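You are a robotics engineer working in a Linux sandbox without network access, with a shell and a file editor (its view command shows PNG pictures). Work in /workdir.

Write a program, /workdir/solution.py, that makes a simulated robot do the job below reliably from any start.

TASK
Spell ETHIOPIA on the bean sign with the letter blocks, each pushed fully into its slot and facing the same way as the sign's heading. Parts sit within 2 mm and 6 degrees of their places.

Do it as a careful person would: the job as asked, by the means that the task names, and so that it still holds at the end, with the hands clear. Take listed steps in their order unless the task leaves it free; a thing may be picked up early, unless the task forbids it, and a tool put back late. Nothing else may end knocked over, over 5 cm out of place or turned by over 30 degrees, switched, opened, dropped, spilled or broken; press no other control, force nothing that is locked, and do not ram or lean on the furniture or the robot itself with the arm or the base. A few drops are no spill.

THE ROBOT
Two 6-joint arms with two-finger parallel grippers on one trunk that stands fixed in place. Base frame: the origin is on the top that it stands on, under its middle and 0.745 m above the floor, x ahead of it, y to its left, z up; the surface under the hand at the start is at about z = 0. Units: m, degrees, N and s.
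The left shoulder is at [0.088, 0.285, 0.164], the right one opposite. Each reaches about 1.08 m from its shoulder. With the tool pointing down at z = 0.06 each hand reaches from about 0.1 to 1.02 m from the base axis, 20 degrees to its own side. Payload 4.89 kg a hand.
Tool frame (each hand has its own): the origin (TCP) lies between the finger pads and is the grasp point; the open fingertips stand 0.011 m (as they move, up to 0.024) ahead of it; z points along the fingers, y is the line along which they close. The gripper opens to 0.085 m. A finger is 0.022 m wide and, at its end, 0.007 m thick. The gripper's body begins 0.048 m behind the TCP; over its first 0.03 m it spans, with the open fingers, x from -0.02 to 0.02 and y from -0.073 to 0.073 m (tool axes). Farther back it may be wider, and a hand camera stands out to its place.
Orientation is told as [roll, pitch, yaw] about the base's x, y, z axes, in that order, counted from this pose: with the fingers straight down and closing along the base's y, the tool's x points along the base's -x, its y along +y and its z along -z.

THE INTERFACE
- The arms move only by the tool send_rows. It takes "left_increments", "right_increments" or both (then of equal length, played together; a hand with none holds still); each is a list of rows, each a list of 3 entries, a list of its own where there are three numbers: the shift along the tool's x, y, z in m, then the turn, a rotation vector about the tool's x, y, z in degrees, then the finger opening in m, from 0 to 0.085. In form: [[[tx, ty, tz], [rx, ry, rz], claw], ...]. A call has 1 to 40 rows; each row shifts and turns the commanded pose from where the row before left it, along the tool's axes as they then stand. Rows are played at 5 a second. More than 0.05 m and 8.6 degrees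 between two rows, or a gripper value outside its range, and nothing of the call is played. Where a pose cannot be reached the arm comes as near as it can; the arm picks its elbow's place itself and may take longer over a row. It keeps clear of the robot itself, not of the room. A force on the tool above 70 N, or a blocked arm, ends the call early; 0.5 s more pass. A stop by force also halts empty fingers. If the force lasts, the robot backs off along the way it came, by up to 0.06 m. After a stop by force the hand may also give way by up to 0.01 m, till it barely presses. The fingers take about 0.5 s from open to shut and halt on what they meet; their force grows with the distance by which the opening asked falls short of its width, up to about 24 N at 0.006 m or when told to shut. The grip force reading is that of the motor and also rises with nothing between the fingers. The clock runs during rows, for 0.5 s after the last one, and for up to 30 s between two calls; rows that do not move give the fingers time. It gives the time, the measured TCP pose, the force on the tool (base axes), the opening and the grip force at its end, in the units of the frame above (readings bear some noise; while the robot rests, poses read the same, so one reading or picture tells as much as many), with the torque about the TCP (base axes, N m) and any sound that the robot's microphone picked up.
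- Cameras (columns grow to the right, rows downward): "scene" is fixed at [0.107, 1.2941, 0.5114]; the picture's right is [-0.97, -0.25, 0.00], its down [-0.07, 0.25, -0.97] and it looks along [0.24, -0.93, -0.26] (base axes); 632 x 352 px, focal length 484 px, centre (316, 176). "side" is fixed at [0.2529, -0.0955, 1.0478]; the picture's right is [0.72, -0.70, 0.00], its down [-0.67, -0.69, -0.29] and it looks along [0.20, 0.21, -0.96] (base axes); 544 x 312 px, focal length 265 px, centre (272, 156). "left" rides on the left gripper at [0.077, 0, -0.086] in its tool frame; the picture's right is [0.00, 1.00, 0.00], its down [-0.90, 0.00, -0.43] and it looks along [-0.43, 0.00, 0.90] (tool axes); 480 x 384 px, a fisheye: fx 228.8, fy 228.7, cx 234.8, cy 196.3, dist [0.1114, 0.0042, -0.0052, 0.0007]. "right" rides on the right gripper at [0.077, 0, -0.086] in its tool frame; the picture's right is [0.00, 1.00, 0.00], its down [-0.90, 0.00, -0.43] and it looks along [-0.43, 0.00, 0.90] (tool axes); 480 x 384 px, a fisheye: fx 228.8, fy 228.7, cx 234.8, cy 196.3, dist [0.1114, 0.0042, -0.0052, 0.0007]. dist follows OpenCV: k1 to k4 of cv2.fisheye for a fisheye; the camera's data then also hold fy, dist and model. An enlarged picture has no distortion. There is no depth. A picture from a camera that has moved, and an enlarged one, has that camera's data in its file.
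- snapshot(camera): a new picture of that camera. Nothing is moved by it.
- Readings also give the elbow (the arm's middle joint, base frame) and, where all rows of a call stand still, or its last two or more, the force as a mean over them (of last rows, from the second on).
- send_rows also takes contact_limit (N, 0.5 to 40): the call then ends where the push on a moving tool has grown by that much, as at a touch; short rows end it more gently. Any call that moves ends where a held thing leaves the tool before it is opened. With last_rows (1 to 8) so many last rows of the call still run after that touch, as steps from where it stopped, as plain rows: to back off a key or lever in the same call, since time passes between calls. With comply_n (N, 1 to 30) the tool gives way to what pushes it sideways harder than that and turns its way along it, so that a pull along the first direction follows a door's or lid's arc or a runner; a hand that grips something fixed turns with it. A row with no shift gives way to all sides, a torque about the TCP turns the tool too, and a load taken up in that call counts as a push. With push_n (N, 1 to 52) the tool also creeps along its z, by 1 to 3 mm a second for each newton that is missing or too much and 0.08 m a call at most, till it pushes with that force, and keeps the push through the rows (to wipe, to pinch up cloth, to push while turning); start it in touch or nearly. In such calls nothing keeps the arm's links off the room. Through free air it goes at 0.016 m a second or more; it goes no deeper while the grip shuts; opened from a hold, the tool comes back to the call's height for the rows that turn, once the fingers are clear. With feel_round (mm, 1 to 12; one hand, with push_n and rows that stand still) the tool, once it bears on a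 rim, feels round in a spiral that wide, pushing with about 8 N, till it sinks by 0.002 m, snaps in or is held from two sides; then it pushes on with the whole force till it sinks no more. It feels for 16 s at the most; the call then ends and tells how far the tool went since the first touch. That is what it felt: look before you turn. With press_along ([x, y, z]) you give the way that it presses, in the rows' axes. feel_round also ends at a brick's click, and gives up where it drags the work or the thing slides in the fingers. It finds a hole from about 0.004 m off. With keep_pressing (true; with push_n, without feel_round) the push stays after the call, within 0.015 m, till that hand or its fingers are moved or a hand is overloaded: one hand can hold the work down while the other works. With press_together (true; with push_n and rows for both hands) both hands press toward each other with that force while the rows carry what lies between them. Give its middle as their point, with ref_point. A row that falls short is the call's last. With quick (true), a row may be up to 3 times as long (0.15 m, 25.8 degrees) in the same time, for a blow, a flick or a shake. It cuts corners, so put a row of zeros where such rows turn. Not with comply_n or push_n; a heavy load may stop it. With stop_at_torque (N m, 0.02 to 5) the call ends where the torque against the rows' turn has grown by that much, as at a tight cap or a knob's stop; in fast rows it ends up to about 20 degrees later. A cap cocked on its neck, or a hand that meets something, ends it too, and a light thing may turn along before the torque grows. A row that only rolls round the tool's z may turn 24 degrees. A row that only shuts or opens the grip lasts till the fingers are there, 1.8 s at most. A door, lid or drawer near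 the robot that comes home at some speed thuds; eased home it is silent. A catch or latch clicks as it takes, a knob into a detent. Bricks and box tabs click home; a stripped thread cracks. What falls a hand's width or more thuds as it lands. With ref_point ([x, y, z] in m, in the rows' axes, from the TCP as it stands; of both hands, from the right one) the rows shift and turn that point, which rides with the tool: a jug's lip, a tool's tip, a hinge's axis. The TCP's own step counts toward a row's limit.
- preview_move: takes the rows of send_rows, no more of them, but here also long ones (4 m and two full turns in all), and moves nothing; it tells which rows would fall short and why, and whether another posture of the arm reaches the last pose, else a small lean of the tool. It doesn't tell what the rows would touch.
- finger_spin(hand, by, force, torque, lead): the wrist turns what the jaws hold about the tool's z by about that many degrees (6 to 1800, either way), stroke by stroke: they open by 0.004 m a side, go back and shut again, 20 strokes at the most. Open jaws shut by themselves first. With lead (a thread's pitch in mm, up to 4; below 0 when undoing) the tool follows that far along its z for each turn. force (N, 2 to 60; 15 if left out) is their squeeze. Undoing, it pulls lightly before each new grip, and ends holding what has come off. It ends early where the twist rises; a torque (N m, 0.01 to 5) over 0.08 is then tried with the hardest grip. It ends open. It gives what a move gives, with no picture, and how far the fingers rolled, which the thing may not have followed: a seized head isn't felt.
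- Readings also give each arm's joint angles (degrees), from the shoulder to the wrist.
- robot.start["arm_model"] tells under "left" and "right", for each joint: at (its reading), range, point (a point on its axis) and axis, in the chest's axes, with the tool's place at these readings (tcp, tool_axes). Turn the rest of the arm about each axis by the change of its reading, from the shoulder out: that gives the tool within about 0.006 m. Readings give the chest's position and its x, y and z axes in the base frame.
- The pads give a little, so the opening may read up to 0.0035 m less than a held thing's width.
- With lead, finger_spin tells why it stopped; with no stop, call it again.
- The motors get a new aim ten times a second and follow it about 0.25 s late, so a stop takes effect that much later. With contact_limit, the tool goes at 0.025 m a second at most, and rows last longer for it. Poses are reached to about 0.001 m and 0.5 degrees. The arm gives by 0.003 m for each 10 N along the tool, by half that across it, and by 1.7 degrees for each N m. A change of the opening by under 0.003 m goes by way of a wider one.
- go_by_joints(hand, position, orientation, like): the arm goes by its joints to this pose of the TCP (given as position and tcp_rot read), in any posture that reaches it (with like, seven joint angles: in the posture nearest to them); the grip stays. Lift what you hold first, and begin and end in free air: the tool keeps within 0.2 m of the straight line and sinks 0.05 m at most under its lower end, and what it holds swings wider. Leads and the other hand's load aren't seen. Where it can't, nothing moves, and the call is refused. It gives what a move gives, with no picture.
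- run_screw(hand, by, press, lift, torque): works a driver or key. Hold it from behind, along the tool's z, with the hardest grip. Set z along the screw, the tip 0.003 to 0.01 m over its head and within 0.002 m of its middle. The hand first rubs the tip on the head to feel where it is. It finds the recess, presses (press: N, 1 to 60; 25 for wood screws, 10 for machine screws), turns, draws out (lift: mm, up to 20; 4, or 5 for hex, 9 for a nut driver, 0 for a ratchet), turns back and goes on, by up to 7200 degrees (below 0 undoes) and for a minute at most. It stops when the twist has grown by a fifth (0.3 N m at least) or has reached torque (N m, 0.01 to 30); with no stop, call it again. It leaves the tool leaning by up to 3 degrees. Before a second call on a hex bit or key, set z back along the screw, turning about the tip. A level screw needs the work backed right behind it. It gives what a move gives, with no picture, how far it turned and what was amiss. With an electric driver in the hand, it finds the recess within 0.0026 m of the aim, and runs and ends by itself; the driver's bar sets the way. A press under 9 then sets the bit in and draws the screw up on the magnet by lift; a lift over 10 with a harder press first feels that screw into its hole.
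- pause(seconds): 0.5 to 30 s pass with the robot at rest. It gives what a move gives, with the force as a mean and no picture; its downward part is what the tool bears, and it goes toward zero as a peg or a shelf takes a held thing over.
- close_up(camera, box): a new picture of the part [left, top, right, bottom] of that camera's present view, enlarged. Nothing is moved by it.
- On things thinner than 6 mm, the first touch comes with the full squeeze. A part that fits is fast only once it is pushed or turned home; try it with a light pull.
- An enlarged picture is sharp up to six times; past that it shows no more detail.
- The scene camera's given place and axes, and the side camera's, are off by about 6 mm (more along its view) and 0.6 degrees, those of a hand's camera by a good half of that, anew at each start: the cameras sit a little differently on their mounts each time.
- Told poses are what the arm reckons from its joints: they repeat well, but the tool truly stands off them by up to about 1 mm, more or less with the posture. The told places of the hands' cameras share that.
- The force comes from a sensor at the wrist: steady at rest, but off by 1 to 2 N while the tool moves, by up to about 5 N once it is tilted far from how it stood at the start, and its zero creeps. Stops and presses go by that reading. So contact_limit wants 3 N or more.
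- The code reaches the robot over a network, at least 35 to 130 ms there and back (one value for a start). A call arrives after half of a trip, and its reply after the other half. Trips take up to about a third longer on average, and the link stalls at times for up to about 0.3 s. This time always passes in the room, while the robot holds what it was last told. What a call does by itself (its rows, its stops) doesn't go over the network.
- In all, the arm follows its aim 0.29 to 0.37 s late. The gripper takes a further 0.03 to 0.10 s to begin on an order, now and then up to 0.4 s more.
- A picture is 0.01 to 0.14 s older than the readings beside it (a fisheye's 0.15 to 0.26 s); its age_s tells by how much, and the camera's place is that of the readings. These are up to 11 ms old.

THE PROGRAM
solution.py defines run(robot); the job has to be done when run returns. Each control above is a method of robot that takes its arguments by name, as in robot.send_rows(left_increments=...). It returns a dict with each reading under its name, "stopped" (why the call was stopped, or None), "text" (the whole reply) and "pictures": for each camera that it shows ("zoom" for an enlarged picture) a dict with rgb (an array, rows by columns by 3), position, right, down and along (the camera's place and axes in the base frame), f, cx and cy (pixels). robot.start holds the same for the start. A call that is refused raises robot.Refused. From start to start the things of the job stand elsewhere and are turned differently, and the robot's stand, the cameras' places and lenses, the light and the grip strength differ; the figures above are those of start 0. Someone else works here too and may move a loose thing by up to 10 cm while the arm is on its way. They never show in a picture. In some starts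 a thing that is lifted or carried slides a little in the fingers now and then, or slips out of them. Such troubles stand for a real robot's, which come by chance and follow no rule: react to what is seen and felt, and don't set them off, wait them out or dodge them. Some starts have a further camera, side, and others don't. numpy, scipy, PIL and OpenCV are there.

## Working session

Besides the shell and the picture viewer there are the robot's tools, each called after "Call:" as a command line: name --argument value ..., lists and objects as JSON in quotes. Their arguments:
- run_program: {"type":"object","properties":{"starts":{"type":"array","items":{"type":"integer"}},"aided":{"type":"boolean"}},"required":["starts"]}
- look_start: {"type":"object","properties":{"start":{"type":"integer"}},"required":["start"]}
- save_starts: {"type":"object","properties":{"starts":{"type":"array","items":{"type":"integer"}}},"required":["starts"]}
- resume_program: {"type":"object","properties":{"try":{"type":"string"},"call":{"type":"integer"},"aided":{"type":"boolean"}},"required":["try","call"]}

Start 0 reads:
t: 0.0
left_position: [0.6806, 0.411, 0.2887]
left_tcp_rot: [0.0, -0.1, 0.0]
left_ft_force: [0.0, 0.0, 0.0]
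left_wrist_torque: [0.0, 0.0, 0.0]
left_gripper_width: 0.0851
left_grasp_force: 0.0
left_joint angles: [-11.6, 15.8, 0.0, 80.4, 96.3, 90.0, -11.6]
left_elbow: [0.1751, 0.4371, 0.5728]
right_position: [0.5379, -0.1592, 0.3705]
right_tcp_rot: [0.0, 0.0, 0.0]
right_ft_force: [0.0, 0.0, 0.0]
right_wrist_torque: [0.0, 0.0, 0.0]
right_gripper_width: 0.0851
right_grasp_force: 0.0
right_joint angles: [14.4, 4.9, 0.0, 81.4, 86.3, 90.0, 14.4]
right_elbow: [0.094, -0.404, 0.5872]
chest position: [0.0001, 0.0002, 0.164]
chest axes: [[1.0, 0.0, 0.0], [0.0, 1.0, 0.0], [0.0, 0.0, 1.0]]
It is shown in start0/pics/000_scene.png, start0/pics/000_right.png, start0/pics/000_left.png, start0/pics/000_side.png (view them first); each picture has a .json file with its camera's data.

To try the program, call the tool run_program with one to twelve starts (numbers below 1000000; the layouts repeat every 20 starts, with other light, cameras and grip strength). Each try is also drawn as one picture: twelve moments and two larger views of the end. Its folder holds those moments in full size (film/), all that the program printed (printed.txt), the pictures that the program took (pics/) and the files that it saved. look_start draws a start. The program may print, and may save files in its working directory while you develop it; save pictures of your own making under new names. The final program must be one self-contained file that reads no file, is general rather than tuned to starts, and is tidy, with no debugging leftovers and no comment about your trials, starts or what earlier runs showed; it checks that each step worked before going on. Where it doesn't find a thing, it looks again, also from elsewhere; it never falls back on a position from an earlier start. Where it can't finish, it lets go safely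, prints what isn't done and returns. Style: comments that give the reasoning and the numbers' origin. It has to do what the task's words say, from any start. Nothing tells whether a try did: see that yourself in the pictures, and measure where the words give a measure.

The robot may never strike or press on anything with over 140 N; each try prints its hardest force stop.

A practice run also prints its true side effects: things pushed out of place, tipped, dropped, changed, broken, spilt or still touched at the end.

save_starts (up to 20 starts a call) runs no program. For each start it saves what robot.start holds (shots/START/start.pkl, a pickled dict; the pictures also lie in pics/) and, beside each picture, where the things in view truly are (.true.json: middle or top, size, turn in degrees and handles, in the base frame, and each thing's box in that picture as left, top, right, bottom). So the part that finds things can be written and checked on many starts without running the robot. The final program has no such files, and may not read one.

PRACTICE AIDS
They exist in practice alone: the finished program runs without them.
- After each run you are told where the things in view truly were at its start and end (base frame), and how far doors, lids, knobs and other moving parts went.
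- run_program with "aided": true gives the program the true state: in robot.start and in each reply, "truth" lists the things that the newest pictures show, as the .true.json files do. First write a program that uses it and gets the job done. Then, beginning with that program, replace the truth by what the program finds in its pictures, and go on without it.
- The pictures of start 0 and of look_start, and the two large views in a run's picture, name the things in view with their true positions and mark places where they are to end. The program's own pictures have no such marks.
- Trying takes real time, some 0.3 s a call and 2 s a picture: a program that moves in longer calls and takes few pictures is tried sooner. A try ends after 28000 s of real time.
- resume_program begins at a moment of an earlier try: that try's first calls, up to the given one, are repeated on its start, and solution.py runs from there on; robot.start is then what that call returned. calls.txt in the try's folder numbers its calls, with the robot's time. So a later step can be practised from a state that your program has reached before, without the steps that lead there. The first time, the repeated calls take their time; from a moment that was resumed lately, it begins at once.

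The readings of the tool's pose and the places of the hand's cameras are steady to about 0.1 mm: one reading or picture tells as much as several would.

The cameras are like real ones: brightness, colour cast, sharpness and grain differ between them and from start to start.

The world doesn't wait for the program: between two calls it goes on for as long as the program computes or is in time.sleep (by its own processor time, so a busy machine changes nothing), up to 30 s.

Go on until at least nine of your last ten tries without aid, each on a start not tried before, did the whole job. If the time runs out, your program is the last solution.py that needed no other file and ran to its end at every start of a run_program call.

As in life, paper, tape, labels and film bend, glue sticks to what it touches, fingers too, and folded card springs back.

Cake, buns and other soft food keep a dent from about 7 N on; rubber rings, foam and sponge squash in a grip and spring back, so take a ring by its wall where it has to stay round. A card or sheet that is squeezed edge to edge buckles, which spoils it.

```bash
cd /workdir; ls -laR . | head -60; for f in start0/pics/*.json; do echo $f; cat $f; echo; done; nproc; free -g; python3 -c "import numpy, scipy, cv2, PIL; print(numpy.__version__, scipy.__version__, cv2.__version__, PIL.__version__)"; pip list 2>/dev/null
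```

```text
.:
total 16
drwxr-xr-x  4 agent agent 4096 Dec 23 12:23 .
drwxr-xr-x 22 root  root  4096 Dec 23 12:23 ..
drwxr-xr-x  2 agent agent 4096 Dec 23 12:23 pics
drwxr-xr-x  3 agent agent 4096 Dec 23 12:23 start0

./pics:
total 8
drwxr-xr-x 2 agent agent 4096 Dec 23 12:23 .
drwxr-xr-x 4 agent agent 4096 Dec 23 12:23 ..

./start0:
total 12
drwxr-xr-x 3 agent agent 4096 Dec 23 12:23 .
drwxr-xr-x 4 agent agent 4096 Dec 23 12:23 ..
drwxr-xr-x 2 agent agent 4096 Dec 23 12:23 pics

./start0/pics:
total 1092
drwxr-xr-x 2 agent agent   4096 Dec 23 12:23 .
drwxr-xr-x 3 agent agent   4096 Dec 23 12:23 ..
-rw-r--r-- 1 agent agent    272 Jan  1  1970 000_left.json
-rw-r--r-- 1 agent agent 278796 Jan  1  1970 000_left.png
-rw-r--r-- 1 agent agent    273 Jan  1  1970 000_right.json
-rw-r--r-- 1 agent agent 209464 Jan  1  1970 000_right.png
-rw-r--r-- 1 agent agent    198 Jan  1  1970 000_scene.json
-rw-r--r-- 1 agent agent 306799 Jan  1  1970 000_scene.png
-rw-r--r-- 1 agent agent    198 Jan  1  1970 000_side.json
-rw-r--r-- 1 agent agent 286721 Jan  1  1970 000_side.png
start0/pics/000_left.json
{"position": [0.6057, 0.4104, 0.3747], "right": [-0.0002, 1.0, -0.0007], "down": [0.9016, 0.0005, 0.4326], "along": [0.4326, -0.0005, -0.9016], "f": 228.8, "cx": 234.8, "cy": 196.3, "fy": 228.7, "dist": [0.1114, 0.0042, -0.0052, 0.0007], "model": "fisheye", "age_s": 0.22}
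start0/pics/000_right.json
{"position": [0.4615, -0.1587, 0.4567], "right": [0.0003, 1.0, -0.0001], "down": [0.9025, -0.0002, 0.4308], "along": [0.4308, -0.0002, -0.9025], "f": 228.8, "cx": 234.8, "cy": 196.3, "fy": 228.7, "dist": [0.1114, 0.0042, -0.0052, 0.0007], "model": "fisheye", "age_s": 0.17}
start0/pics/000_scene.json
{"position": [0.107, 1.2941, 0.5114], "right": [-0.9674, -0.2532, 0.0], "down": [-0.0659, 0.2518, -0.9655], "along": [0.2445, -0.9341, -0.2603], "f": 483.6, "cx": 316.0, "cy": 176.0, "age_s": 0.023}
start0/pics/000_side.json
{"position": [0.2529, -0.0955, 1.0478], "right": [0.7172, -0.6969, 0.0], "down": [-0.6673, -0.6868, -0.288], "along": [0.2007, 0.2066, -0.9576], "f": 265.4, "cx": 272.0, "cy": 156.0, "age_s": 0.039}
2
               total        used        free      shared  buff/cache   available
Mem:               3           0           3           0           0           3
Swap:              0           0           0
2.3.5 1.16.1 4.12.0 12.3.0
```

View /workdir/start0/pics/000_scene.png

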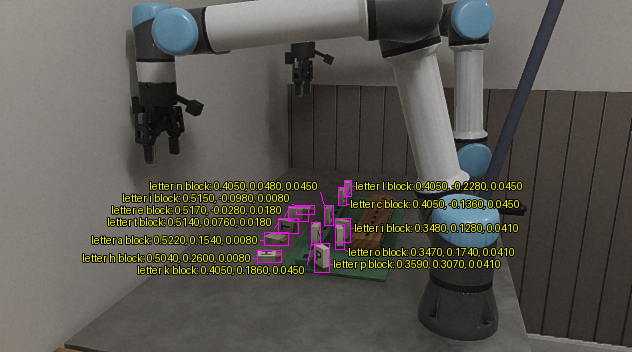

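View /workdir/start0/pics/000_side.png

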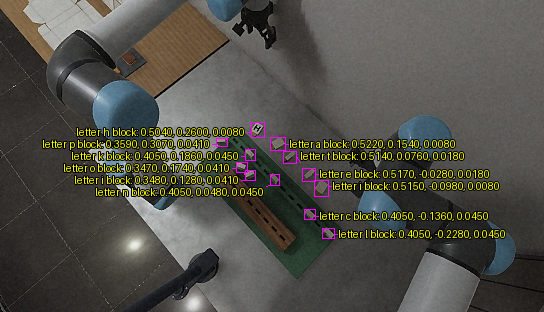

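View /workdir/start0/pics/000_left.png

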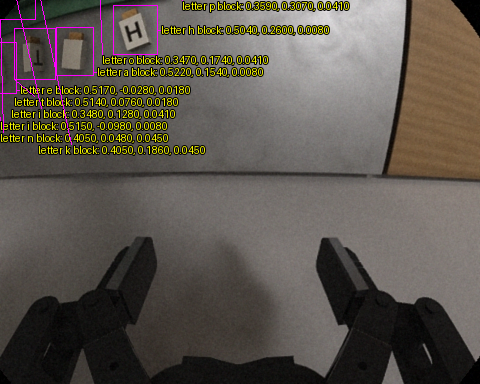

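View /workdir/start0/pics/000_right.png

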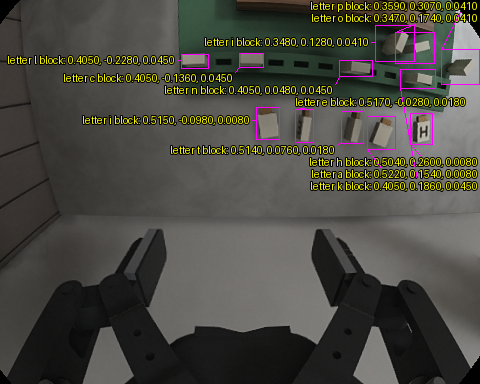

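Call:
save_starts --starts '[0,1,2,3,4,5,6,7,8,9,10,11,12,13,14,15,16,17,18,19]'

```text
shots/0: start.pkl, pics/000_scene.true.json, pics/000_right.true.json, pics/000_left.true.json, pics/000_side.true.json
shots/1: start.pkl, pics/000_scene.true.json, pics/000_right.true.json, pics/000_left.true.json, pics/000_side.true.json
shots/2: start.pkl, pics/000_scene.true.json, pics/000_right.true.json, pics/000_left.true.json, pics/000_side.true.json
shots/3: start.pkl, pics/000_scene.true.json, pics/000_right.true.json, pics/000_left.true.json, pics/000_side.true.json
shots/4: start.pkl, pics/000_scene.true.json, pics/000_right.true.json, pics/000_left.true.json, pics/000_side.true.json
shots/5: start.pkl, pics/000_scene.true.json, pics/000_right.true.json, pics/000_left.true.json, pics/000_side.true.json
shots/6: start.pkl, pics/000_scene.true.json, pics/000_right.true.json, pics/000_left.true.json, pics/000_side.true.json
shots/7: start.pkl, pics/000_scene.true.json, pics/000_right.true.json, pics/000_left.true.json, pics/000_side.true.json
shots/8: start.pkl, pics/000_scene.true.json, pics/000_right.true.json, pics/000_left.true.json, pics/000_side.true.json
shots/9: start.pkl, pics/000_scene.true.json, pics/000_right.true.json, pics/000_left.true.json, pics/000_side.true.json
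shots/10: start.pkl, pics/000_scene.true.json, pics/000_right.true.json, pics/000_left.true.json, pics/000_side.true.json
shots/11: start.pkl, pics/000_scene.true.json, pics/000_right.true.json, pics/000_left.true.json, pics/000_side.true.json
shots/12: start.pkl, pics/000_scene.true.json, pics/000_right.true.json, pics/000_left.true.json, pics/000_side.true.json
shots/13: start.pkl, pics/000_scene.true.json, pics/000_right.true.json, pics/000_left.true.json, pics/000_side.true.json
shots/14: start.pkl, pics/000_scene.true.json, pics/000_right.true.json, pics/000_left.true.json, pics/000_side.true.json
shots/15: start.pkl, pics/000_scene.true.json, pics/000_right.true.json, pics/000_left.true.json, pics/000_side.true.json
shots/16: start.pkl, pics/000_scene.true.json, pics/000_right.true.json, pics/000_left.true.json, pics/000_side.true.json
shots/17: start.pkl, pics/000_scene.true.json, pics/000_right.true.json, pics/000_left.true.json, pics/000_side.true.json
shots/18: start.pkl, pics/000_scene.true.json, pics/000_right.true.json, pics/000_left.true.json, pics/000_side.true.json
shots/19: start.pkl, pics/000_scene.true.json, pics/000_right.true.json, pics/000_left.true.json, pics/000_side.true.json
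```

```bash
cd /workdir; ls -R shots | head -40; cat shots/0/pics/*side*.true.json
```

```text
shots:
0
1
10
11
12
13
14
15
16
17
18
19
2
3
4
5
6
7
8
9

shots/0:
pics
start.pkl

shots/0/pics:
000_left.json
000_left.png
000_left.true.json
000_right.json
000_right.png
000_right.true.json
000_scene.json
000_scene.png
000_scene.true.json
000_side.json
000_side.png
000_side.true.json

{"time_s": 0.0, "things": [{"name": "letter e block", "centre": [0.517, -0.028, 0.018], "size": [0.036, 0.016, 0.058], "yaw": 50.0, "tilt": 90, "foot_top_z": [0.0, 0.036], "box": [302, 168, 315, 181]}, {"name": "letter t block", "centre": [0.514, 0.076, 0.018], "size": [0.036, 0.016, 0.058], "yaw": -25.0, "tilt": 90, "foot_top_z": [0.0, 0.036], "box": [283, 151, 296, 163]}, {"name": "letter h block", "centre": [0.504, 0.26, 0.008], "size": [0.036, 0.016, 0.058], "yaw": -75.0, "tilt": 90, "foot_top_z": [0.0, 0.016], "box": [251, 122, 264, 137]}, {"name": "letter i block", "centre": [0.348, 0.128, 0.041], "size": [0.036, 0.016, 0.058], "yaw": 161.0, "tilt": 0, "foot_top_z": [0.012, 0.07], "box": [245, 170, 255, 180]}, {"name": "letter o block", "centre": [0.347, 0.174, 0.041], "size": [0.036, 0.016, 0.058], "yaw": 112.0, "tilt": 0, "foot_top_z": [0.012, 0.07], "box": [236, 162, 247, 172]}, {"name": "letter p block", "centre": [0.359, 0.307, 0.041], "size": [0.036, 0.016, 0.058], "yaw": 140.0, "tilt": 0, "foot_top_z": [0.012, 0.07], "box": [216, 138, 227, 146]}, {"name": "letter i block", "centre": [0.515, -0.098, 0.008], "size": [0.036, 0.016, 0.058], "yaw": 101.0, "tilt": 90, "foot_top_z": [0.0, 0.016], "box": [314, 180, 328, 196]}, {"name": "letter a block", "centre": [0.522, 0.154, 0.008], "size": [0.036, 0.016, 0.058], "yaw": 77.0, "tilt": 90, "foot_top_z": [0.0, 0.016], "box": [270, 137, 285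, 150]}, {"name": "letter c block", "centre": [0.405, -0.136, 0.045], "size": [0.036, 0.016, 0.058], "yaw": -90.0, "tilt": 0, "foot_top_z": [0.016, 0.074], "box": [304, 209, 315, 219]}, {"name": "letter l block", "centre": [0.405, -0.228, 0.045], "size": [0.036, 0.016, 0.058], "yaw": -90.0, "tilt": 0, "foot_top_z": [0.016, 0.074], "box": [322, 228, 334, 238]}, {"name": "letter n block", "centre": [0.405, 0.048, 0.045], "size": [0.036, 0.016, 0.058], "yaw": -90.0, "tilt": 0, "foot_top_z": [0.016, 0.074], "box": [270, 174, 279, 185]}, {"name": "letter k block", "centre": [0.405, 0.186, 0.045], "size": [0.036, 0.016, 0.058], "yaw": -90.0, "tilt": 0, "foot_top_z": [0.016, 0.074], "box": [245, 149, 255, 160]}]}
```

```bash
cd /workdir; cat > tools_dump.py <<'E'
import pickle, json, glob, numpy as np
d=pickle.load(open('shots/0/start.pkl','rb'))
for k,v in d.items():
    if k=='pictures':
        for c,p in v.items(): print(c,{a:(b.shape if a=='rgb' else b) for a,b in p.items()})
    else: print(k,v)
for s in range(20):
    d=pickle.load(open(f'shots/{s}/start.pkl','rb'))
    print('----',s, d['left_position'], d['right_position'], d['chest position'], list(d['pictures']))
    things={}
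    t=json.load(open(f'shots/{s}/pics/000_scene.true.json'))
    for x in t['things']: print('  ',x['name'],x['centre'],x['yaw'],x['tilt'],x['foot_top_z'], x['size'] if x['size']!=[0.036,0.016,0.058] else '')
E
python3 tools_dump.py
```

```text
stopped None
text t: 0.0
left_position: [0.6806, 0.411, 0.2887]
left_tcp_rot: [0.0, -0.1, 0.0]
left_ft_force: [0.0, 0.0, 0.0]
left_wrist_torque: [0.0, 0.0, 0.0]
left_gripper_width: 0.0851
left_grasp_force: 0.0
left_joint angles: [-11.6, 15.8, 0.0, 80.4, 96.3, 90.0, -11.6]
left_elbow: [0.1751, 0.4371, 0.5728]
right_position: [0.5379, -0.1592, 0.3705]
right_tcp_rot: [0.0, 0.0, 0.0]
right_ft_force: [0.0, 0.0, 0.0]
right_wrist_torque: [0.0, 0.0, 0.0]
right_gripper_width: 0.0851
right_grasp_force: 0.0
right_joint angles: [14.4, 4.9, 0.0, 81.4, 86.3, 90.0, 14.4]
right_elbow: [0.094, -0.404, 0.5872]
chest position: [0.0001, 0.0002, 0.164]
chest axes: [[1.0, 0.0, 0.0], [0.0, 1.0, 0.0], [0.0, 0.0, 1.0]]
t 0.0
left_position [0.6806, 0.411, 0.2887]
left_tcp_rot [0.0, -0.1, 0.0]
left_ft_force [0.0, 0.0, 0.0]
left_wrist_torque [0.0, 0.0, 0.0]
left_gripper_width 0.0851
left_grasp_force 0.0
left_joint angles [-11.6, 15.8, 0.0, 80.4, 96.3, 90.0, -11.6]
left_elbow [0.1751, 0.4371, 0.5728]
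right_position [0.5379, -0.1592, 0.3705]
right_tcp_rot [0.0, 0.0, 0.0]
right_ft_force [0.0, 0.0, 0.0]
right_wrist_torque [0.0, 0.0, 0.0]
right_gripper_width 0.0851
right_grasp_force 0.0
right_joint angles [14.4, 4.9, 0.0, 81.4, 86.3, 90.0, 14.4]
right_elbow [0.094, -0.404, 0.5872]
chest position [0.0001, 0.0002, 0.164]
chest axes [[1.0, 0.0, 0.0], [0.0, 1.0, 0.0], [0.0, 0.0, 1.0]]
scene {'position': array([0.107 , 1.2941, 0.5114]), 'right': array([-0.9674, -0.2532,  0.    ]), 'down': array([-0.0659,  0.2518, -0.9655]), 'along': array([ 0.2445, -0.9341, -0.2603]), 'f': 483.6, 'cx': 316.0, 'cy': 176.0, 'age_s': 0.023, 'rgb': (352, 632, 3)}
right {'position': array([ 0.4615, -0.1587,  0.4567]), 'right': array([ 3.e-04,  1.e+00, -1.e-04]), 'down': array([ 9.025e-01, -2.000e-04,  4.308e-01]), 'along': array([ 4.308e-01, -2.000e-04, -9.025e-01]), 'f': 228.8, 'cx': 234.8, 'cy': 196.3, 'fy': 228.7, 'dist': array([ 0.1114,  0.0042, -0.0052,  0.0007]), 'model': 'fisheye', 'age_s': 0.17, 'rgb': (384, 480, 3)}
left {'position': array([0.6057, 0.4104, 0.3747]), 'right': array([-2.e-04,  1.e+00, -7.e-04]), 'down': array([9.016e-01, 5.000e-04, 4.326e-01]), 'along': array([ 4.326e-01, -5.000e-04, -9.016e-01]), 'f': 228.8, 'cx': 234.8, 'cy': 196.3, 'fy': 228.7, 'dist': array([ 0.1114,  0.0042, -0.0052,  0.0007]), 'model': 'fisheye', 'age_s': 0.22, 'rgb': (384, 480, 3)}
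side {'position': array([ 0.2529, -0.0955,  1.0478]), 'right': array([ 0.7172, -0.6969,  0.    ]), 'down': array([-0.6673, -0.6868, -0.288 ]), 'along': array([ 0.2007,  0.2066, -0.9576]), 'f': 265.4, 'cx': 272.0, 'cy': 156.0, 'age_s': 0.039, 'rgb': (312, 544, 3)}
arm_model {'left': {'at': [-11.63, 15.84, 0.0, 80.38, 96.31, 89.96, -11.6], 'range': [[-170.0, 170.0], [-95.0, 112.0], [0.0, 0.0], [2.0, 164.0], [-66.0, 273.0], [-170.0, 170.0], [-175.0, 175.0]], 'point': [[0.06, 0.42, 0.0], [0.0878, 0.2848, 0.0], [0.0878, 0.2848, 0.0], [0.175, 0.4365, 0.4089], [0.5567, 0.5151, 0.3664], [0.5823, 0.3907, 0.3664], [0.6804, 0.4108, 0.2666]], 'axis': [[0.0, 0.0, -1.0], [-0.2016, 0.9795, 0.0], [0.0, 0.0, 0.0], [-0.2016, 0.9795, 0.0], [0.2016, -0.9795, 0.0], [0.9795, 0.2016, 0.0015], [-0.0016, 0.0003, 1.0]], 'slides': [False, False, False, False, False, False, False], 'tcp': [0.6806, 0.4108, 0.1246], 'tool_axes': [[-1.0, -0.0006, -0.0016], [-0.0006, 1.0, -0.0003], [0.0016, -0.0003, -1.0]]}, 'right': {'at': [14.39, 4.94, 0.0, 81.42, 86.35, 90.0, 14.38], 'range': [[-170.0, 170.0], [-95.0, 112.0], [0.0, 0.0], [2.0, 164.0], [-66.0, 273.0], [-170.0, 170.0], [-175.0, 175.0]], 'point': [[0.06, -0.42, 0.0], [0.0257, -0.2863, 0.0], [0.0257, -0.2863, 0.0], [0.0937, -0.4041, 0.4235], [0.4726, -0.3069, 0.4484], [0.4411, -0.1839, 0.4484], [0.5379, -0.1591, 0.3483]], 'axis': [[0.0, 0.0, 1.0], [-0.2485, 0.9686, 0.0], [0.0, 0.0, 0.0], [-0.2485, 0.9686, 0.0], [0.2485, -0.9686, 0.0], [-0.9686, -0.2485, 0.0002], [-0.0002, -0.0001, -1.0]], 'slides': [False, False, False, False, False, False, False], 'tcp': [0.5379, -0.1591, 0.2063], 'tool_axes': [[-1.0, -0.0002, 0.0002], [-0.0002, 1.0, -0.0001], [-0.0002, -0.0001, -1.0]]}}
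---- 0 [0.6806, 0.411, 0.2887] [0.5379, -0.1592, 0.3705] [0.0001, 0.0002, 0.164] ['scene', 'right', 'left', 'side']
   letter e block [0.517, -0.028, 0.018] 50.0 90 [0.0, 0.036] 
   letter t block [0.514, 0.076, 0.018] -25.0 90 [0.0, 0.036] 
   letter h block [0.504, 0.26, 0.008] -75.0 90 [0.0, 0.016] 
   letter i block [0.348, 0.128, 0.041] 161.0 0 [0.012, 0.07] 
   letter o block [0.347, 0.174, 0.041] 112.0 0 [0.012, 0.07] 
   letter p block [0.359, 0.307, 0.041] 140.0 0 [0.012, 0.07] 
   letter i block [0.515, -0.098, 0.008] 101.0 90 [0.0, 0.016] 
   letter a block [0.522, 0.154, 0.008] 77.0 90 [0.0, 0.016] 
   letter c block [0.405, -0.136, 0.045] -90.0 0 [0.016, 0.074] 
   letter l block [0.405, -0.228, 0.045] -90.0 0 [0.016, 0.074] 
   letter n block [0.405, 0.048, 0.045] -90.0 0 [0.016, 0.074] 
   letter k block [0.405, 0.186, 0.045] -90.0 0 [0.016, 0.074] 
---- 1 [0.5399, 0.1521, 0.3285] [0.6164, -0.2841, 0.3341] [0.0001, -0.0001, 0.1641] ['scene', 'right', 'left', 'side']
   letter e block [0.444, -0.076, 0.041] -116.0 0 [0.012, 0.07] 
   letter t block [0.473, 0.068, 0.029] -11.0 0 [0.0, 0.058] 
   letter h block [0.408, 0.322, 0.029] 50.0 0 [0.0, 0.058] 
   letter i block [0.349, -0.182, 0.041] -63.0 0 [0.012, 0.07] 
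   letter o block [0.49, -0.196, 0.029] 127.0 0 [0.0, 0.058] 
   letter p block [0.343, 0.192, 0.041] 48.0 0 [0.012, 0.07] 
   letter i block [0.496, -0.236, 0.008] -67.0 90 [0.0, 0.016] 
   letter a block [0.496, 0.213, 0.029] -99.0 0 [0.0, 0.058] 
   letter k block [0.405, 0.136, 0.045] -90.0 0 [0.016, 0.074] 
   letter n block [0.405, -0.002, 0.045] -90.0 0 [0.016, 0.074] 
   letter l block [0.405, -0.278, 0.045] -90.0 0 [0.016, 0.074] 
   letter c block [0.405, -0.186, 0.045] -90.0 0 [0.016, 0.074] 
   green parts board [0.335, -0.025, 0.014] -90.0 0 [0.0, 0.028] [0.58, 0.25, 0.028]
   bean sign [0.275, -0.025, 0.035] -90.0 0 [0.012, 0.057] [0.37, 0.07, 0.045]
---- 2 [0.5993, 0.3546, 0.3728] [0.5416, -0.147, 0.3497] [0.0, -0.0001, 0.1639] ['scene', 'right', 'left', 'side']
   letter e block [0.407, 0.247, 0.041] -52.0 0 [0.012, 0.07] 
   letter t block [0.391, 0.068, 0.041] -88.0 0 [0.012, 0.07] 
   letter h block [0.398, -0.109, 0.041] -65.0 0 [0.012, 0.07] 
   letter i block [0.405, 0.178, 0.041] 45.0 0 [0.012, 0.07] 
   letter o block [0.306, 0.147, 0.041] 3.0 0 [0.012, 0.07] 
   letter p block [0.303, 0.009, 0.041] 36.0 0 [0.012, 0.07] 
   letter i block [0.382, -0.248, 0.008] -135.0 90 [0.0, 0.016] 
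   letter a block [0.338, 0.395, 0.029] -99.0 0 [0.0, 0.058] 
   letter l block [0.355, -0.178, 0.045] -90.0 0 [0.016, 0.074] 
   letter c block [0.355, -0.086, 0.045] -90.0 0 [0.016, 0.074] 
   letter k block [0.355, 0.236, 0.045] -90.0 0 [0.016, 0.074] 
   letter n block [0.355, 0.098, 0.045] -90.0 0 [0.016, 0.074] 
---- 3 [0.547, 0.126, 0.3068] [0.5093, -0.2354, 0.27] [-0.0001, 0.0001, 0.164] ['scene', 'right', 'left', 'side']
   letter e block [0.395, -0.175, 0.008] 84.0 90 [0.0, 0.016] 
   letter t block [0.264, -0.139, 0.041] -109.0 0 [0.012, 0.07] 
   letter h block [0.404, -0.036, 0.029] 91.0 0 [0.0, 0.058] 
   letter i block [0.424, 0.249, 0.018] -62.0 90 [0.0, 0.036] 
   letter o block [0.401, 0.054, 0.029] -158.0 0 [0.0, 0.058] 
   letter p block [0.267, 0.357, 0.041] 16.0 0 [0.012, 0.07] 
   letter i block [0.35, -0.094, 0.041] 33.0 0 [0.012, 0.07] 
   letter a block [0.274, 0.193, 0.041] -98.0 0 [0.012, 0.07] 
   letter l block [0.305, -0.178, 0.045] -90.0 0 [0.016, 0.074] 
   letter c block [0.305, -0.086, 0.045] -90.0 0 [0.016, 0.074] 
   letter n block [0.305, 0.098, 0.045] -90.0 0 [0.016, 0.074] 
   letter k block [0.305, 0.236, 0.045] -90.0 0 [0.016, 0.074] 
   green parts board [0.235, 0.075, 0.014] -90.0 0 [0.0, 0.028] [0.58, 0.25, 0.028]
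---- 4 [0.4085, 0.6065, 0.3246] [0.4747, 0.0076, 0.2976] [0.0, 0.0002, 0.1641] ['scene', 'right', 'left', 'side']
   letter e block [0.264, 0.211, 0.041] 32.0 0 [0.012, 0.07] 
   letter t block [0.353, -0.168, 0.041] -85.0 0 [0.012, 0.07] 
   letter h block [0.388, 0.194, 0.008] 167.0 90 [0.0, 0.016] 
   letter i block [0.425, -0.078, 0.018] -172.0 90 [0.0, 0.036] 
   letter o block [0.271, 0.282, 0.041] -70.0 0 [0.012, 0.07] 
   letter p block [0.275, 0.419, 0.008] -161.0 90 [0.0, 0.016] 
   letter i block [0.251, 0.057, 0.041] 105.0 0 [0.012, 0.07] 
   letter a block [0.369, 0.377, 0.029] -8.0 0 [0.0, 0.058] 
   letter n block [0.305, 0.098, 0.045] -90.0 0 [0.016, 0.074] 
   letter c block [0.305, -0.086, 0.045] -90.0 0 [0.016, 0.074] 
   letter l block [0.305, -0.178, 0.045] -90.0 0 [0.016, 0.074] 
   green parts board [0.235, 0.075, 0.014] -90.0 0 [0.0, 0.028] [0.58, 0.25, 0.028]
   letter k block [0.305, 0.236, 0.045] -90.0 0 [0.016, 0.074] 
   bean sign [0.175, 0.075, 0.035] -90.0 0 [0.012, 0.057] [0.37, 0.07, 0.045]
---- 5 [0.4784, 0.4261, 0.358] [0.4667, -0.0882, 0.3469] [0.0001, -0.0, 0.164] ['scene', 'right', 'left', 'side']
   letter e block [0.268, 0.226, 0.041] -175.0 0 [0.012, 0.07] 
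   letter t block [0.259, 0.18, 0.041] 103.0 0 [0.012, 0.07] 
   letter h block [0.261, 0.269, 0.041] 138.0 0 [0.012, 0.07] 
   letter i block [0.352, -0.068, 0.041] -144.0 0 [0.012, 0.07] 
   letter o block [0.39, -0.132, 0.029] 131.0 0 [0.0, 0.058] 
   letter p block [0.254, -0.011, 0.041] -65.0 0 [0.012, 0.07] 
   letter i block [0.345, 0.045, 0.041] 76.0 0 [0.012, 0.07] 
   letter a block [0.38, 0.276, 0.029] -106.0 0 [0.0, 0.058] 
   letter c block [0.305, -0.136, 0.045] -90.0 0 [0.016, 0.074] 
   letter n block [0.305, 0.048, 0.045] -90.0 0 [0.016, 0.074] 
   letter l block [0.305, -0.228, 0.045] -90.0 0 [0.016, 0.074] 
   green parts board [0.235, 0.025, 0.014] -90.0 0 [0.0, 0.028] [0.58, 0.25, 0.028]
   letter k block [0.305, 0.186, 0.045] -90.0 0 [0.016, 0.074] 
   bean sign [0.175, 0.025, 0.035] -90.0 0 [0.012, 0.057] [0.37, 0.07, 0.045]
---- 6 [0.5752, 0.1692, 0.3107] [0.616, -0.3261, 0.294] [0.0001, -0.0001, 0.1641] ['scene', 'right', 'left', 'side']
   letter e block [0.494, 0.175, 0.029] 145.0 0 [0.0, 0.058] 
   letter t block [0.492, -0.239, 0.008] 90.0 90 [0.0, 0.016] 
   letter h block [0.355, 0.105, 0.041] -34.0 0 [0.012, 0.07] 
   letter i block [0.446, -0.001, 0.041] 83.0 0 [0.012, 0.07] 
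   letter o block [0.351, -0.191, 0.041] -171.0 0 [0.012, 0.07] 
   letter p block [0.321, 0.25, 0.041] 91.0 0 [0.012, 0.07] 
   letter i block [0.492, -0.18, 0.029] 124.0 0 [0.0, 0.058] 
   letter a block [0.494, 0.261, 0.029] -12.0 0 [0.0, 0.058] 
   letter k block [0.405, 0.186, 0.045] -90.0 0 [0.016, 0.074] 
   letter n block [0.405, 0.048, 0.045] -90.0 0 [0.016, 0.074] 
   letter l block [0.405, -0.228, 0.045] -90.0 0 [0.016, 0.074] 
   letter c block [0.405, -0.136, 0.045] -90.0 0 [0.016, 0.074] 
   green parts board [0.335, 0.025, 0.014] -90.0 0 [0.0, 0.028] [0.58, 0.25, 0.028]
   bean sign [0.275, 0.025, 0.035] -90.0 0 [0.012, 0.057] [0.37, 0.07, 0.045]
---- 7 [0.5938, 0.2035, 0.2842] [0.4838, -0.2839, 0.3606] [0.0001, 0.0002, 0.1641] ['scene', 'right', 'left', 'side']
   letter e block [0.433, -0.187, 0.029] -125.0 0 [0.0, 0.058] 
   letter t block [0.297, -0.078, 0.041] 77.0 0 [0.012, 0.07] 
   letter h block [0.295, 0.214, 0.041] -178.0 0 [0.012, 0.07] 
   letter i block [0.458, 0.19, 0.008] -99.0 90 [0.0, 0.016] 
   letter o block [0.454, -0.056, 0.029] -56.0 0 [0.0, 0.058] 
   letter p block [0.287, 0.361, 0.041] -162.0 0 [0.012, 0.07] 
   letter i block [0.443, -0.11, 0.029] 104.0 0 [0.0, 0.058] 
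   letter a block [0.464, 0.066, 0.008] -97.0 90 [0.0, 0.016] 
   letter k block [0.355, 0.236, 0.045] -90.0 0 [0.016, 0.074] 
   letter n block [0.355, 0.098, 0.045] -90.0 0 [0.016, 0.074] 
   letter l block [0.355, -0.178, 0.045] -90.0 0 [0.016, 0.074] 
   letter c block [0.355, -0.086, 0.045] -90.0 0 [0.016, 0.074] 
   green parts board [0.285, 0.075, 0.014] -90.0 0 [0.0, 0.028] [0.58, 0.25, 0.028]
---- 8 [0.4914, 0.2695, 0.3699] [0.5406, -0.1478, 0.3233] [0.0, 0.0, 0.164] ['scene', 'right', 'left', 'side']
   letter e block [0.298, 0.165, 0.041] 35.0 0 [0.012, 0.07] 
   letter t block [0.191, -0.051, 0.041] -141.0 0 [0.012, 0.07] 
   letter h block [0.208, 0.102, 0.041] -152.0 0 [0.012, 0.07] 
   letter i block [0.217, -0.143, 0.041] -54.0 0 [0.012, 0.07] 
   letter o block [0.347, 0.139, 0.029] 88.0 0 [0.0, 0.058] 
   letter p block [0.171, 0.303, 0.008] -151.0 90 [0.0, 0.016] 
   letter i block [0.341, -0.22, 0.029] -63.0 0 [0.0, 0.058] 
   letter a block [0.209, 0.187, 0.041] -66.0 0 [0.012, 0.07] 
   letter c block [0.255, -0.186, 0.045] -90.0 0 [0.016, 0.074] 
   letter l block [0.255, -0.278, 0.045] -90.0 0 [0.016, 0.074] 
   letter k block [0.255, 0.136, 0.045] -90.0 0 [0.016, 0.074] 
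   letter n block [0.255, -0.002, 0.045] -90.0 0 [0.016, 0.074] 
---- 9 [0.4605, 0.4394, 0.3689] [0.4734, 0.0311, 0.3189] [-0.0001, 0.0, 0.164] ['scene', 'right', 'left', 'side']
   letter e block [0.479, 0.188, 0.029] -16.0 0 [0.0, 0.058] 
   letter t block [0.357, 0.366, 0.041] -137.0 0 [0.012, 0.07] 
   letter h block [0.504, 0.386, 0.029] 124.0 0 [0.0, 0.058] 
   letter i block [0.527, 0.115, 0.008] -117.0 90 [0.0, 0.016] 
   letter o block [0.36, 0.055, 0.041] 142.0 0 [0.012, 0.07] 
   letter p block [0.41, 0.435, 0.029] 66.0 0 [0.0, 0.058] 
   letter i block [0.365, 0.209, 0.041] -35.0 0 [0.012, 0.07] 
   letter a block [0.345, 0.273, 0.041] -11.0 0 [0.012, 0.07] 
   letter c block [0.405, -0.036, 0.045] -90.0 0 [0.016, 0.074] 
   letter n block [0.405, 0.148, 0.045] -90.0 0 [0.016, 0.074] 
   letter l block [0.405, -0.128, 0.045] -90.0 0 [0.016, 0.074] 
   green parts board [0.335, 0.125, 0.014] -90.0 0 [0.0, 0.028] [0.58, 0.25, 0.028]
   letter k block [0.405, 0.286, 0.045] -90.0 0 [0.016, 0.074] 
   bean sign [0.275, 0.125, 0.035] -90.0 0 [0.012, 0.057] [0.37, 0.07, 0.045]
---- 10 [0.5121, 0.229, 0.3732] [0.5399, -0.1515, 0.2959] [0.0001, -0.0001, 0.164] ['scene', 'right', 'left', 'side']
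   letter e block [0.369, -0.002, 0.041] -64.0 0 [0.012, 0.07] 
   letter t block [0.503, -0.193, 0.029] 125.0 0 [0.0, 0.058] 
   letter h block [0.487, 0.192, 0.029] -98.0 0 [0.0, 0.058] 
   letter i block [0.343, 0.31, 0.041] 176.0 0 [0.012, 0.07] 
   letter o block [0.472, -0.017, 0.029] -41.0 0 [0.0, 0.058] 
   letter p block [0.458, 0.356, 0.029] -156.0 0 [0.0, 0.058] 
   letter i block [0.474, -0.124, 0.029] -108.0 0 [0.0, 0.058] 
   letter a block [0.312, 0.256, 0.041] -34.0 0 [0.012, 0.07] 
   letter c block [0.405, -0.136, 0.045] -90.0 0 [0.016, 0.074] 
   letter l block [0.405, -0.228, 0.045] -90.0 0 [0.016, 0.074] 
   letter k block [0.405, 0.186, 0.045] -90.0 0 [0.016, 0.074] 
   letter n block [0.405, 0.048, 0.045] -90.0 0 [0.016, 0.074] 
   green parts board [0.335, 0.025, 0.014] -90.0 0 [0.0, 0.028] [0.58, 0.25, 0.028]
   bean sign [0.275, 0.025, 0.035] -90.0 0 [0.012, 0.057] [0.37, 0.07, 0.045]
---- 11 [0.6505, 0.3269, 0.2834] [0.5336, -0.1729, 0.3736] [-0.0, -0.0002, 0.1638] ['scene', 'right', 'left', 'side']
   letter e block [0.502, 0.212, 0.029] -99.0 0 [0.0, 0.058] 
   letter t block [0.477, -0.069, 0.029] -168.0 0 [0.0, 0.058] 
   letter h block [0.337, -0.108, 0.041] 85.0 0 [0.012, 0.07] 
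   letter i block [0.496, -0.166, 0.008] 53.0 90 [0.0, 0.016] 
   letter o block [0.482, 0.093, 0.029] -70.0 0 [0.0, 0.058] 
   letter p block [0.366, 0.348, 0.029] -112.0 0 [0.0, 0.058] 
   letter i block [0.471, -0.216, 0.029] -88.0 0 [0.0, 0.058] 
   letter a block [0.429, 0.35, 0.029] -133.0 0 [0.0, 0.058] 
   letter c block [0.405, -0.136, 0.045] -90.0 0 [0.016, 0.074] 
   letter l block [0.405, -0.228, 0.045] -90.0 0 [0.016, 0.074] 
   letter k block [0.405, 0.186, 0.045] -90.0 0 [0.016, 0.074] 
   letter n block [0.405, 0.048, 0.045] -90.0 0 [0.016, 0.074] 
---- 12 [0.4788, 0.2928, 0.3119] [0.5362, -0.1655, 0.3723] [0.0002, -0.0001, 0.1641] ['scene', 'right', 'left', 'side']
   letter e block [0.43, -0.113, 0.029] -149.0 0 [0.0, 0.058] 
   letter t block [0.45, 0.135, 0.029] 158.0 0 [0.0, 0.058] 
   letter h block [0.312, 0.074, 0.041] 75.0 0 [0.012, 0.07] 
   letter i block [0.441, 0.314, 0.029] -128.0 0 [0.0, 0.058] 
   letter o block [0.428, 0.077, 0.029] 70.0 0 [0.0, 0.058] 
   letter p block [0.328, 0.406, 0.041] 71.0 0 [0.012, 0.07] 
   letter i block [0.469, 0.052, 0.008] -79.0 90 [0.0, 0.016] 
   letter a block [0.276, 0.389, 0.041] 38.0 0 [0.012, 0.07] 
   letter k block [0.355, 0.286, 0.045] -90.0 0 [0.016, 0.074] 
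   letter n block [0.355, 0.148, 0.045] -90.0 0 [0.016, 0.074] 
   letter l block [0.355, -0.128, 0.045] -90.0 0 [0.016, 0.074] 
   letter c block [0.355, -0.036, 0.045] -90.0 0 [0.016, 0.074] 
   green parts board [0.285, 0.125, 0.014] -90.0 0 [0.0, 0.028] [0.58, 0.25, 0.028]
   bean sign [0.225, 0.125, 0.035] -90.0 0 [0.012, 0.057] [0.37, 0.07, 0.045]
---- 13 [0.5358, 0.3778, 0.287] [0.5334, -0.1754, 0.296] [-0.0001, 0.0001, 0.1639] ['scene', 'right', 'left', 'side']
   letter e block [0.355, 0.111, 0.041] 29.0 0 [0.012, 0.07] 
   letter t block [0.308, 0.202, 0.041] 17.0 0 [0.012, 0.07] 
   letter h block [0.517, 0.099, 0.018] -135.0 90 [0.0, 0.036] 
   letter i block [0.35, -0.157, 0.041] 63.0 0 [0.012, 0.07] 
   letter o block [0.49, 0.127, 0.029] 161.0 0 [0.0, 0.058] 
   letter p block [0.463, 0.311, 0.008] 177.0 90 [0.0, 0.016] 
   letter i block [0.48, 0.013, 0.029] 56.0 0 [0.0, 0.058] 
   letter a block [0.338, 0.05, 0.041] 115.0 0 [0.012, 0.07] 
   letter c block [0.405, -0.186, 0.045] -90.0 0 [0.016, 0.074] 
   letter l block [0.405, -0.278, 0.045] -90.0 0 [0.016, 0.074] 
   letter n block [0.405, -0.002, 0.045] -90.0 0 [0.016, 0.074] 
   letter k block [0.405, 0.136, 0.045] -90.0 0 [0.016, 0.074] 
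   green parts board [0.335, -0.025, 0.014] -90.0 0 [0.0, 0.028] [0.58, 0.25, 0.028]
   bean sign [0.275, -0.025, 0.035] -90.0 0 [0.012, 0.057] [0.37, 0.07, 0.045]
---- 14 [0.5996, 0.3649, 0.3304] [0.5482, -0.1155, 0.2957] [0.0, 0.0001, 0.164] ['scene', 'right', 'left', 'side']
   letter e block [0.476, 0.215, 0.029] 146.0 0 [0.0, 0.058] 
   letter t block [0.492, 0.094, 0.029] 133.0 0 [0.0, 0.058] 
   letter h block [0.499, 0.361, 0.008] 103.0 90 [0.0, 0.016] 
   letter i block [0.45, -0.044, 0.041] -30.0 0 [0.012, 0.07] 
   letter o block [0.442, -0.252, 0.008] -7.0 90 [0.0, 0.016] 
   letter p block [0.341, 0.301, 0.041] -39.0 0 [0.012, 0.07] 
   letter i block [0.337, -0.195, 0.041] 12.0 0 [0.012, 0.07] 
   letter a block [0.449, 0.28, 0.041] -19.0 0 [0.012, 0.07] 
   letter c block [0.405, -0.086, 0.045] -90.0 0 [0.016, 0.074] 
   letter l block [0.405, -0.178, 0.045] -90.0 0 [0.016, 0.074] 
   letter n block [0.405, 0.098, 0.045] -90.0 0 [0.016, 0.074] 
   letter k block [0.405, 0.236, 0.045] -90.0 0 [0.016, 0.074] 
   green parts board [0.335, 0.075, 0.014] -90.0 0 [0.0, 0.028] [0.58, 0.25, 0.028]
   bean sign [0.275, 0.075, 0.035] -90.0 0 [0.012, 0.057] [0.37, 0.07, 0.045]
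---- 15 [0.5562, 0.0717, 0.3114] [0.4877, -0.4683, 0.3435] [-0.0, 0.0, 0.1642] ['scene', 'right', 'left', 'side']
   letter e block [0.455, -0.291, 0.041] 93.0 0 [0.012, 0.07] 
   letter t block [0.447, -0.234, 0.041] 158.0 0 [0.012, 0.07] 
   letter h block [0.496, -0.207, 0.029] -127.0 0 [0.0, 0.058] 
   letter i block [0.439, -0.019, 0.041] 90.0 0 [0.012, 0.07] 
   letter o block [0.479, 0.076, 0.029] 153.0 0 [0.0, 0.058] 
   letter p block [0.345, 0.055, 0.041] 46.0 0 [0.012, 0.07] 
   letter i block [0.36, -0.187, 0.041] -131.0 0 [0.012, 0.07] 
   letter a block [0.437, 0.307, 0.029] -23.0 0 [0.0, 0.058] 
   letter k block [0.405, 0.136, 0.045] -90.0 0 [0.016, 0.074] 
   letter n block [0.405, -0.002, 0.045] -90.0 0 [0.016, 0.074] 
   letter l block [0.405, -0.278, 0.045] -90.0 0 [0.016, 0.074] 
   green parts board [0.335, -0.025, 0.014] -90.0 0 [0.0, 0.028] [0.58, 0.25, 0.028]
   letter c block [0.405, -0.186, 0.045] -90.0 0 [0.016, 0.074] 
   bean sign [0.275, -0.025, 0.035] -90.0 0 [0.012, 0.057] [0.37, 0.07, 0.045]
---- 16 [0.4956, 0.4874, 0.3586] [0.5603, -0.0312, 0.2766] [-0.0001, -0.0001, 0.1641] ['scene', 'right', 'left', 'side']
   letter e block [0.343, 0.475, 0.008] 21.0 90 [0.0, 0.016] 
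   letter t block [0.444, 0.282, 0.029] 95.0 0 [0.0, 0.058] 
   letter h block [0.433, 0.412, 0.029] -46.0 0 [0.0, 0.058] 
   letter i block [0.407, 0.223, 0.041] 132.0 0 [0.012, 0.07] 
   letter o block [0.469, -0.037, 0.018] 172.0 90 [0.0, 0.036] 
   letter p block [0.279, 0.387, 0.041] 61.0 0 [0.012, 0.07] 
   letter i block [0.291, -0.129, 0.041] 57.0 0 [0.012, 0.07] 
   letter a block [0.444, 0.343, 0.029] 130.0 0 [0.0, 0.058] 
   letter c block [0.355, -0.036, 0.045] -90.0 0 [0.016, 0.074] 
   letter l block [0.355, -0.128, 0.045] -90.0 0 [0.016, 0.074] 
   letter n block [0.355, 0.148, 0.045] -90.0 0 [0.016, 0.074] 
   letter k block [0.355, 0.286, 0.045] -90.0 0 [0.016, 0.074] 
   green parts board [0.285, 0.125, 0.014] -90.0 0 [0.0, 0.028] [0.58, 0.25, 0.028]
   bean sign [0.225, 0.125, 0.035] -90.0 0 [0.012, 0.057] [0.37, 0.07, 0.045]
---- 17 [0.5565, 0.0668, 0.2873] [0.5205, -0.4409, 0.2955] [-0.0, 0.0001, 0.1638] ['scene', 'right', 'left', 'side']
   letter e block [0.399, -0.185, 0.008] -97.0 90 [0.0, 0.016] 
   letter t block [0.26, -0.046, 0.041] 16.0 0 [0.012, 0.07] 
   letter h block [0.406, -0.087, 0.018] -35.0 90 [0.0, 0.036] 
   letter i block [0.4, 0.087, 0.029] 30.0 0 [0.0, 0.058] 
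   letter o block [0.259, -0.202, 0.041] -117.0 0 [0.012, 0.07] 
   letter p block [0.385, 0.139, 0.029] 65.0 0 [0.0, 0.058] 
   letter i block [0.266, -0.005, 0.041] 169.0 0 [0.012, 0.07] 
   letter a block [0.226, 0.277, 0.041] -3.0 0 [0.012, 0.07] 
   letter n block [0.305, 0.048, 0.045] -90.0 0 [0.016, 0.074] 
   letter k block [0.305, 0.186, 0.045] -90.0 0 [0.016, 0.074] 
   letter l block [0.305, -0.228, 0.045] -90.0 0 [0.016, 0.074] 
   letter c block [0.305, -0.136, 0.045] -90.0 0 [0.016, 0.074] 
   green parts board [0.235, 0.025, 0.014] -90.0 0 [0.0, 0.028] [0.58, 0.25, 0.028]
---- 18 [0.4079, 0.4914, 0.3111] [0.4741, -0.0231, 0.2898] [-0.0001, 0.0, 0.1639] ['scene', 'right', 'left', 'side']
   letter e block [0.282, 0.354, 0.041] 77.0 0 [0.012, 0.07] 
   letter t block [0.291, -0.14, 0.041] -162.0 0 [0.012, 0.07] 
   letter h block [0.408, 0.073, 0.041] -47.0 0 [0.012, 0.07] 
   letter i block [0.308, 0.303, 0.041] 140.0 0 [0.012, 0.07] 
   letter o block [0.31, 0.177, 0.041] 64.0 0 [0.012, 0.07] 
   letter p block [0.389, 0.3, 0.041] 100.0 0 [0.012, 0.07] 
   letter i block [0.308, -0.07, 0.041] -83.0 0 [0.012, 0.07] 
   letter a block [0.441, 0.281, 0.029] 115.0 0 [0.0, 0.058] 
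   letter c block [0.355, -0.086, 0.045] -90.0 0 [0.016, 0.074] 
   letter n block [0.355, 0.098, 0.045] -90.0 0 [0.016, 0.074] 
   letter l block [0.355, -0.178, 0.045] -90.0 0 [0.016, 0.074] 
   green parts board [0.285, 0.075, 0.014] -90.0 0 [0.0, 0.028] [0.58, 0.25, 0.028]
   letter k block [0.355, 0.236, 0.045] -90.0 0 [0.016, 0.074] 
   bean sign [0.225, 0.075, 0.035] -90.0 0 [0.012, 0.057] [0.37, 0.07, 0.045]
---- 19 [0.4718, 0.6367, 0.3314] [0.3839, 0.0572, 0.3461] [-0.0002, -0.0, 0.1639] ['scene', 'right', 'left', 'side']
   letter e block [0.525, 0.306, 0.008] 68.0 90 [0.0, 0.016] 
   letter t block [0.517, 0.405, 0.008] 127.0 90 [0.0, 0.016] 
   letter h block [0.408, 0.451, 0.029] 118.0 0 [0.0, 0.058] 
   letter i block [0.473, 0.109, 0.029] -168.0 0 [0.0, 0.058] 
   letter o block [0.454, 0.266, 0.041] -162.0 0 [0.012, 0.07] 
   letter p block [0.346, 0.302, 0.041] 63.0 0 [0.012, 0.07] 
   letter i block [0.509, -0.043, 0.008] 83.0 90 [0.0, 0.016] 
   letter a block [0.474, 0.449, 0.029] -85.0 0 [0.0, 0.058] 
   letter n block [0.405, 0.148, 0.045] -90.0 0 [0.016, 0.074] 
   letter c block [0.405, -0.036, 0.045] -90.0 0 [0.016, 0.074] 
   bean sign [0.275, 0.125, 0.035] -90.0 0 [0.012, 0.057] [0.37, 0.07, 0.045]
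   green parts board [0.335, 0.125, 0.014] -90.0 0 [0.0, 0.028] [0.58, 0.25, 0.028]
   letter l block [0.405, -0.128, 0.045] -90.0 0 [0.016, 0.074] 
   letter k block [0.405, 0.286, 0.045] -90.0 0 [0.016, 0.074] 
```

```bash
cd /workdir; python3 -c "
import cv2,numpy as np
for c in ['scene','side','right','left']:
    ims=[cv2.imread(f'shots/{s}/pics/000_{c}.png') for s in range(20)]
    print([i.shape for i in ims])
im=cv2.imread('shots/0/pics/000_side.png'); cv2.imwrite('/tmp/a.png',cv2.resize(im[100:300,170:370],None,fx=5,fy=5,interpolation=cv2.INTER_CUBIC))
im=cv2.imread('shots/0/pics/000_scene.png'); cv2.imwrite('/tmp/b.png',cv2.resize(im[150:310,220:440],None,fx=5,fy=5,interpolation=cv2.INTER_CUBIC))
"
```

```text
[(352, 632, 3), (352, 632, 3), (352, 632, 3), (352, 632, 3), (352, 632, 3), (352, 632, 3), (352, 632, 3), (352, 632, 3), (352, 632, 3), (352, 632, 3), (352, 632, 3), (352, 632, 3), (352, 632, 3), (352, 632, 3), (352, 632, 3), (352, 632, 3), (352, 632, 3), (352, 632, 3), (352, 632, 3), (352, 632, 3)]
[(312, 544, 3), (312, 544, 3), (312, 544, 3), (312, 544, 3), (312, 544, 3), (312, 544, 3), (312, 544, 3), (312, 544, 3), (312, 544, 3), (312, 544, 3), (312, 544, 3), (312, 544, 3), (312, 544, 3), (312, 544, 3), (312, 544, 3), (312, 544, 3), (312, 544, 3), (312, 544, 3), (312, 544, 3), (312, 544, 3)]
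[(384, 480, 3), (384, 480, 3), (384, 480, 3), (384, 480, 3), (384, 480, 3), (384, 480, 3), (384, 480, 3), (384, 480, 3), (384, 480, 3), (384, 480, 3), (384, 480, 3), (384, 480, 3), (384, 480, 3), (384, 480, 3), (384, 480, 3), (384, 480, 3), (384, 480, 3), (384, 480, 3), (384, 480, 3), (384, 480, 3)]
[(384, 480, 3), (384, 480, 3), (384, 480, 3), (384, 480, 3), (384, 480, 3), (384, 480, 3), (384, 480, 3), (384, 480, 3), (384, 480, 3), (384, 480, 3), (384, 480, 3), (384, 480, 3), (384, 480, 3), (384, 480, 3), (384, 480, 3), (384, 480, 3), (384, 480, 3), (384, 480, 3), (384, 480, 3), (384, 480, 3)]
```

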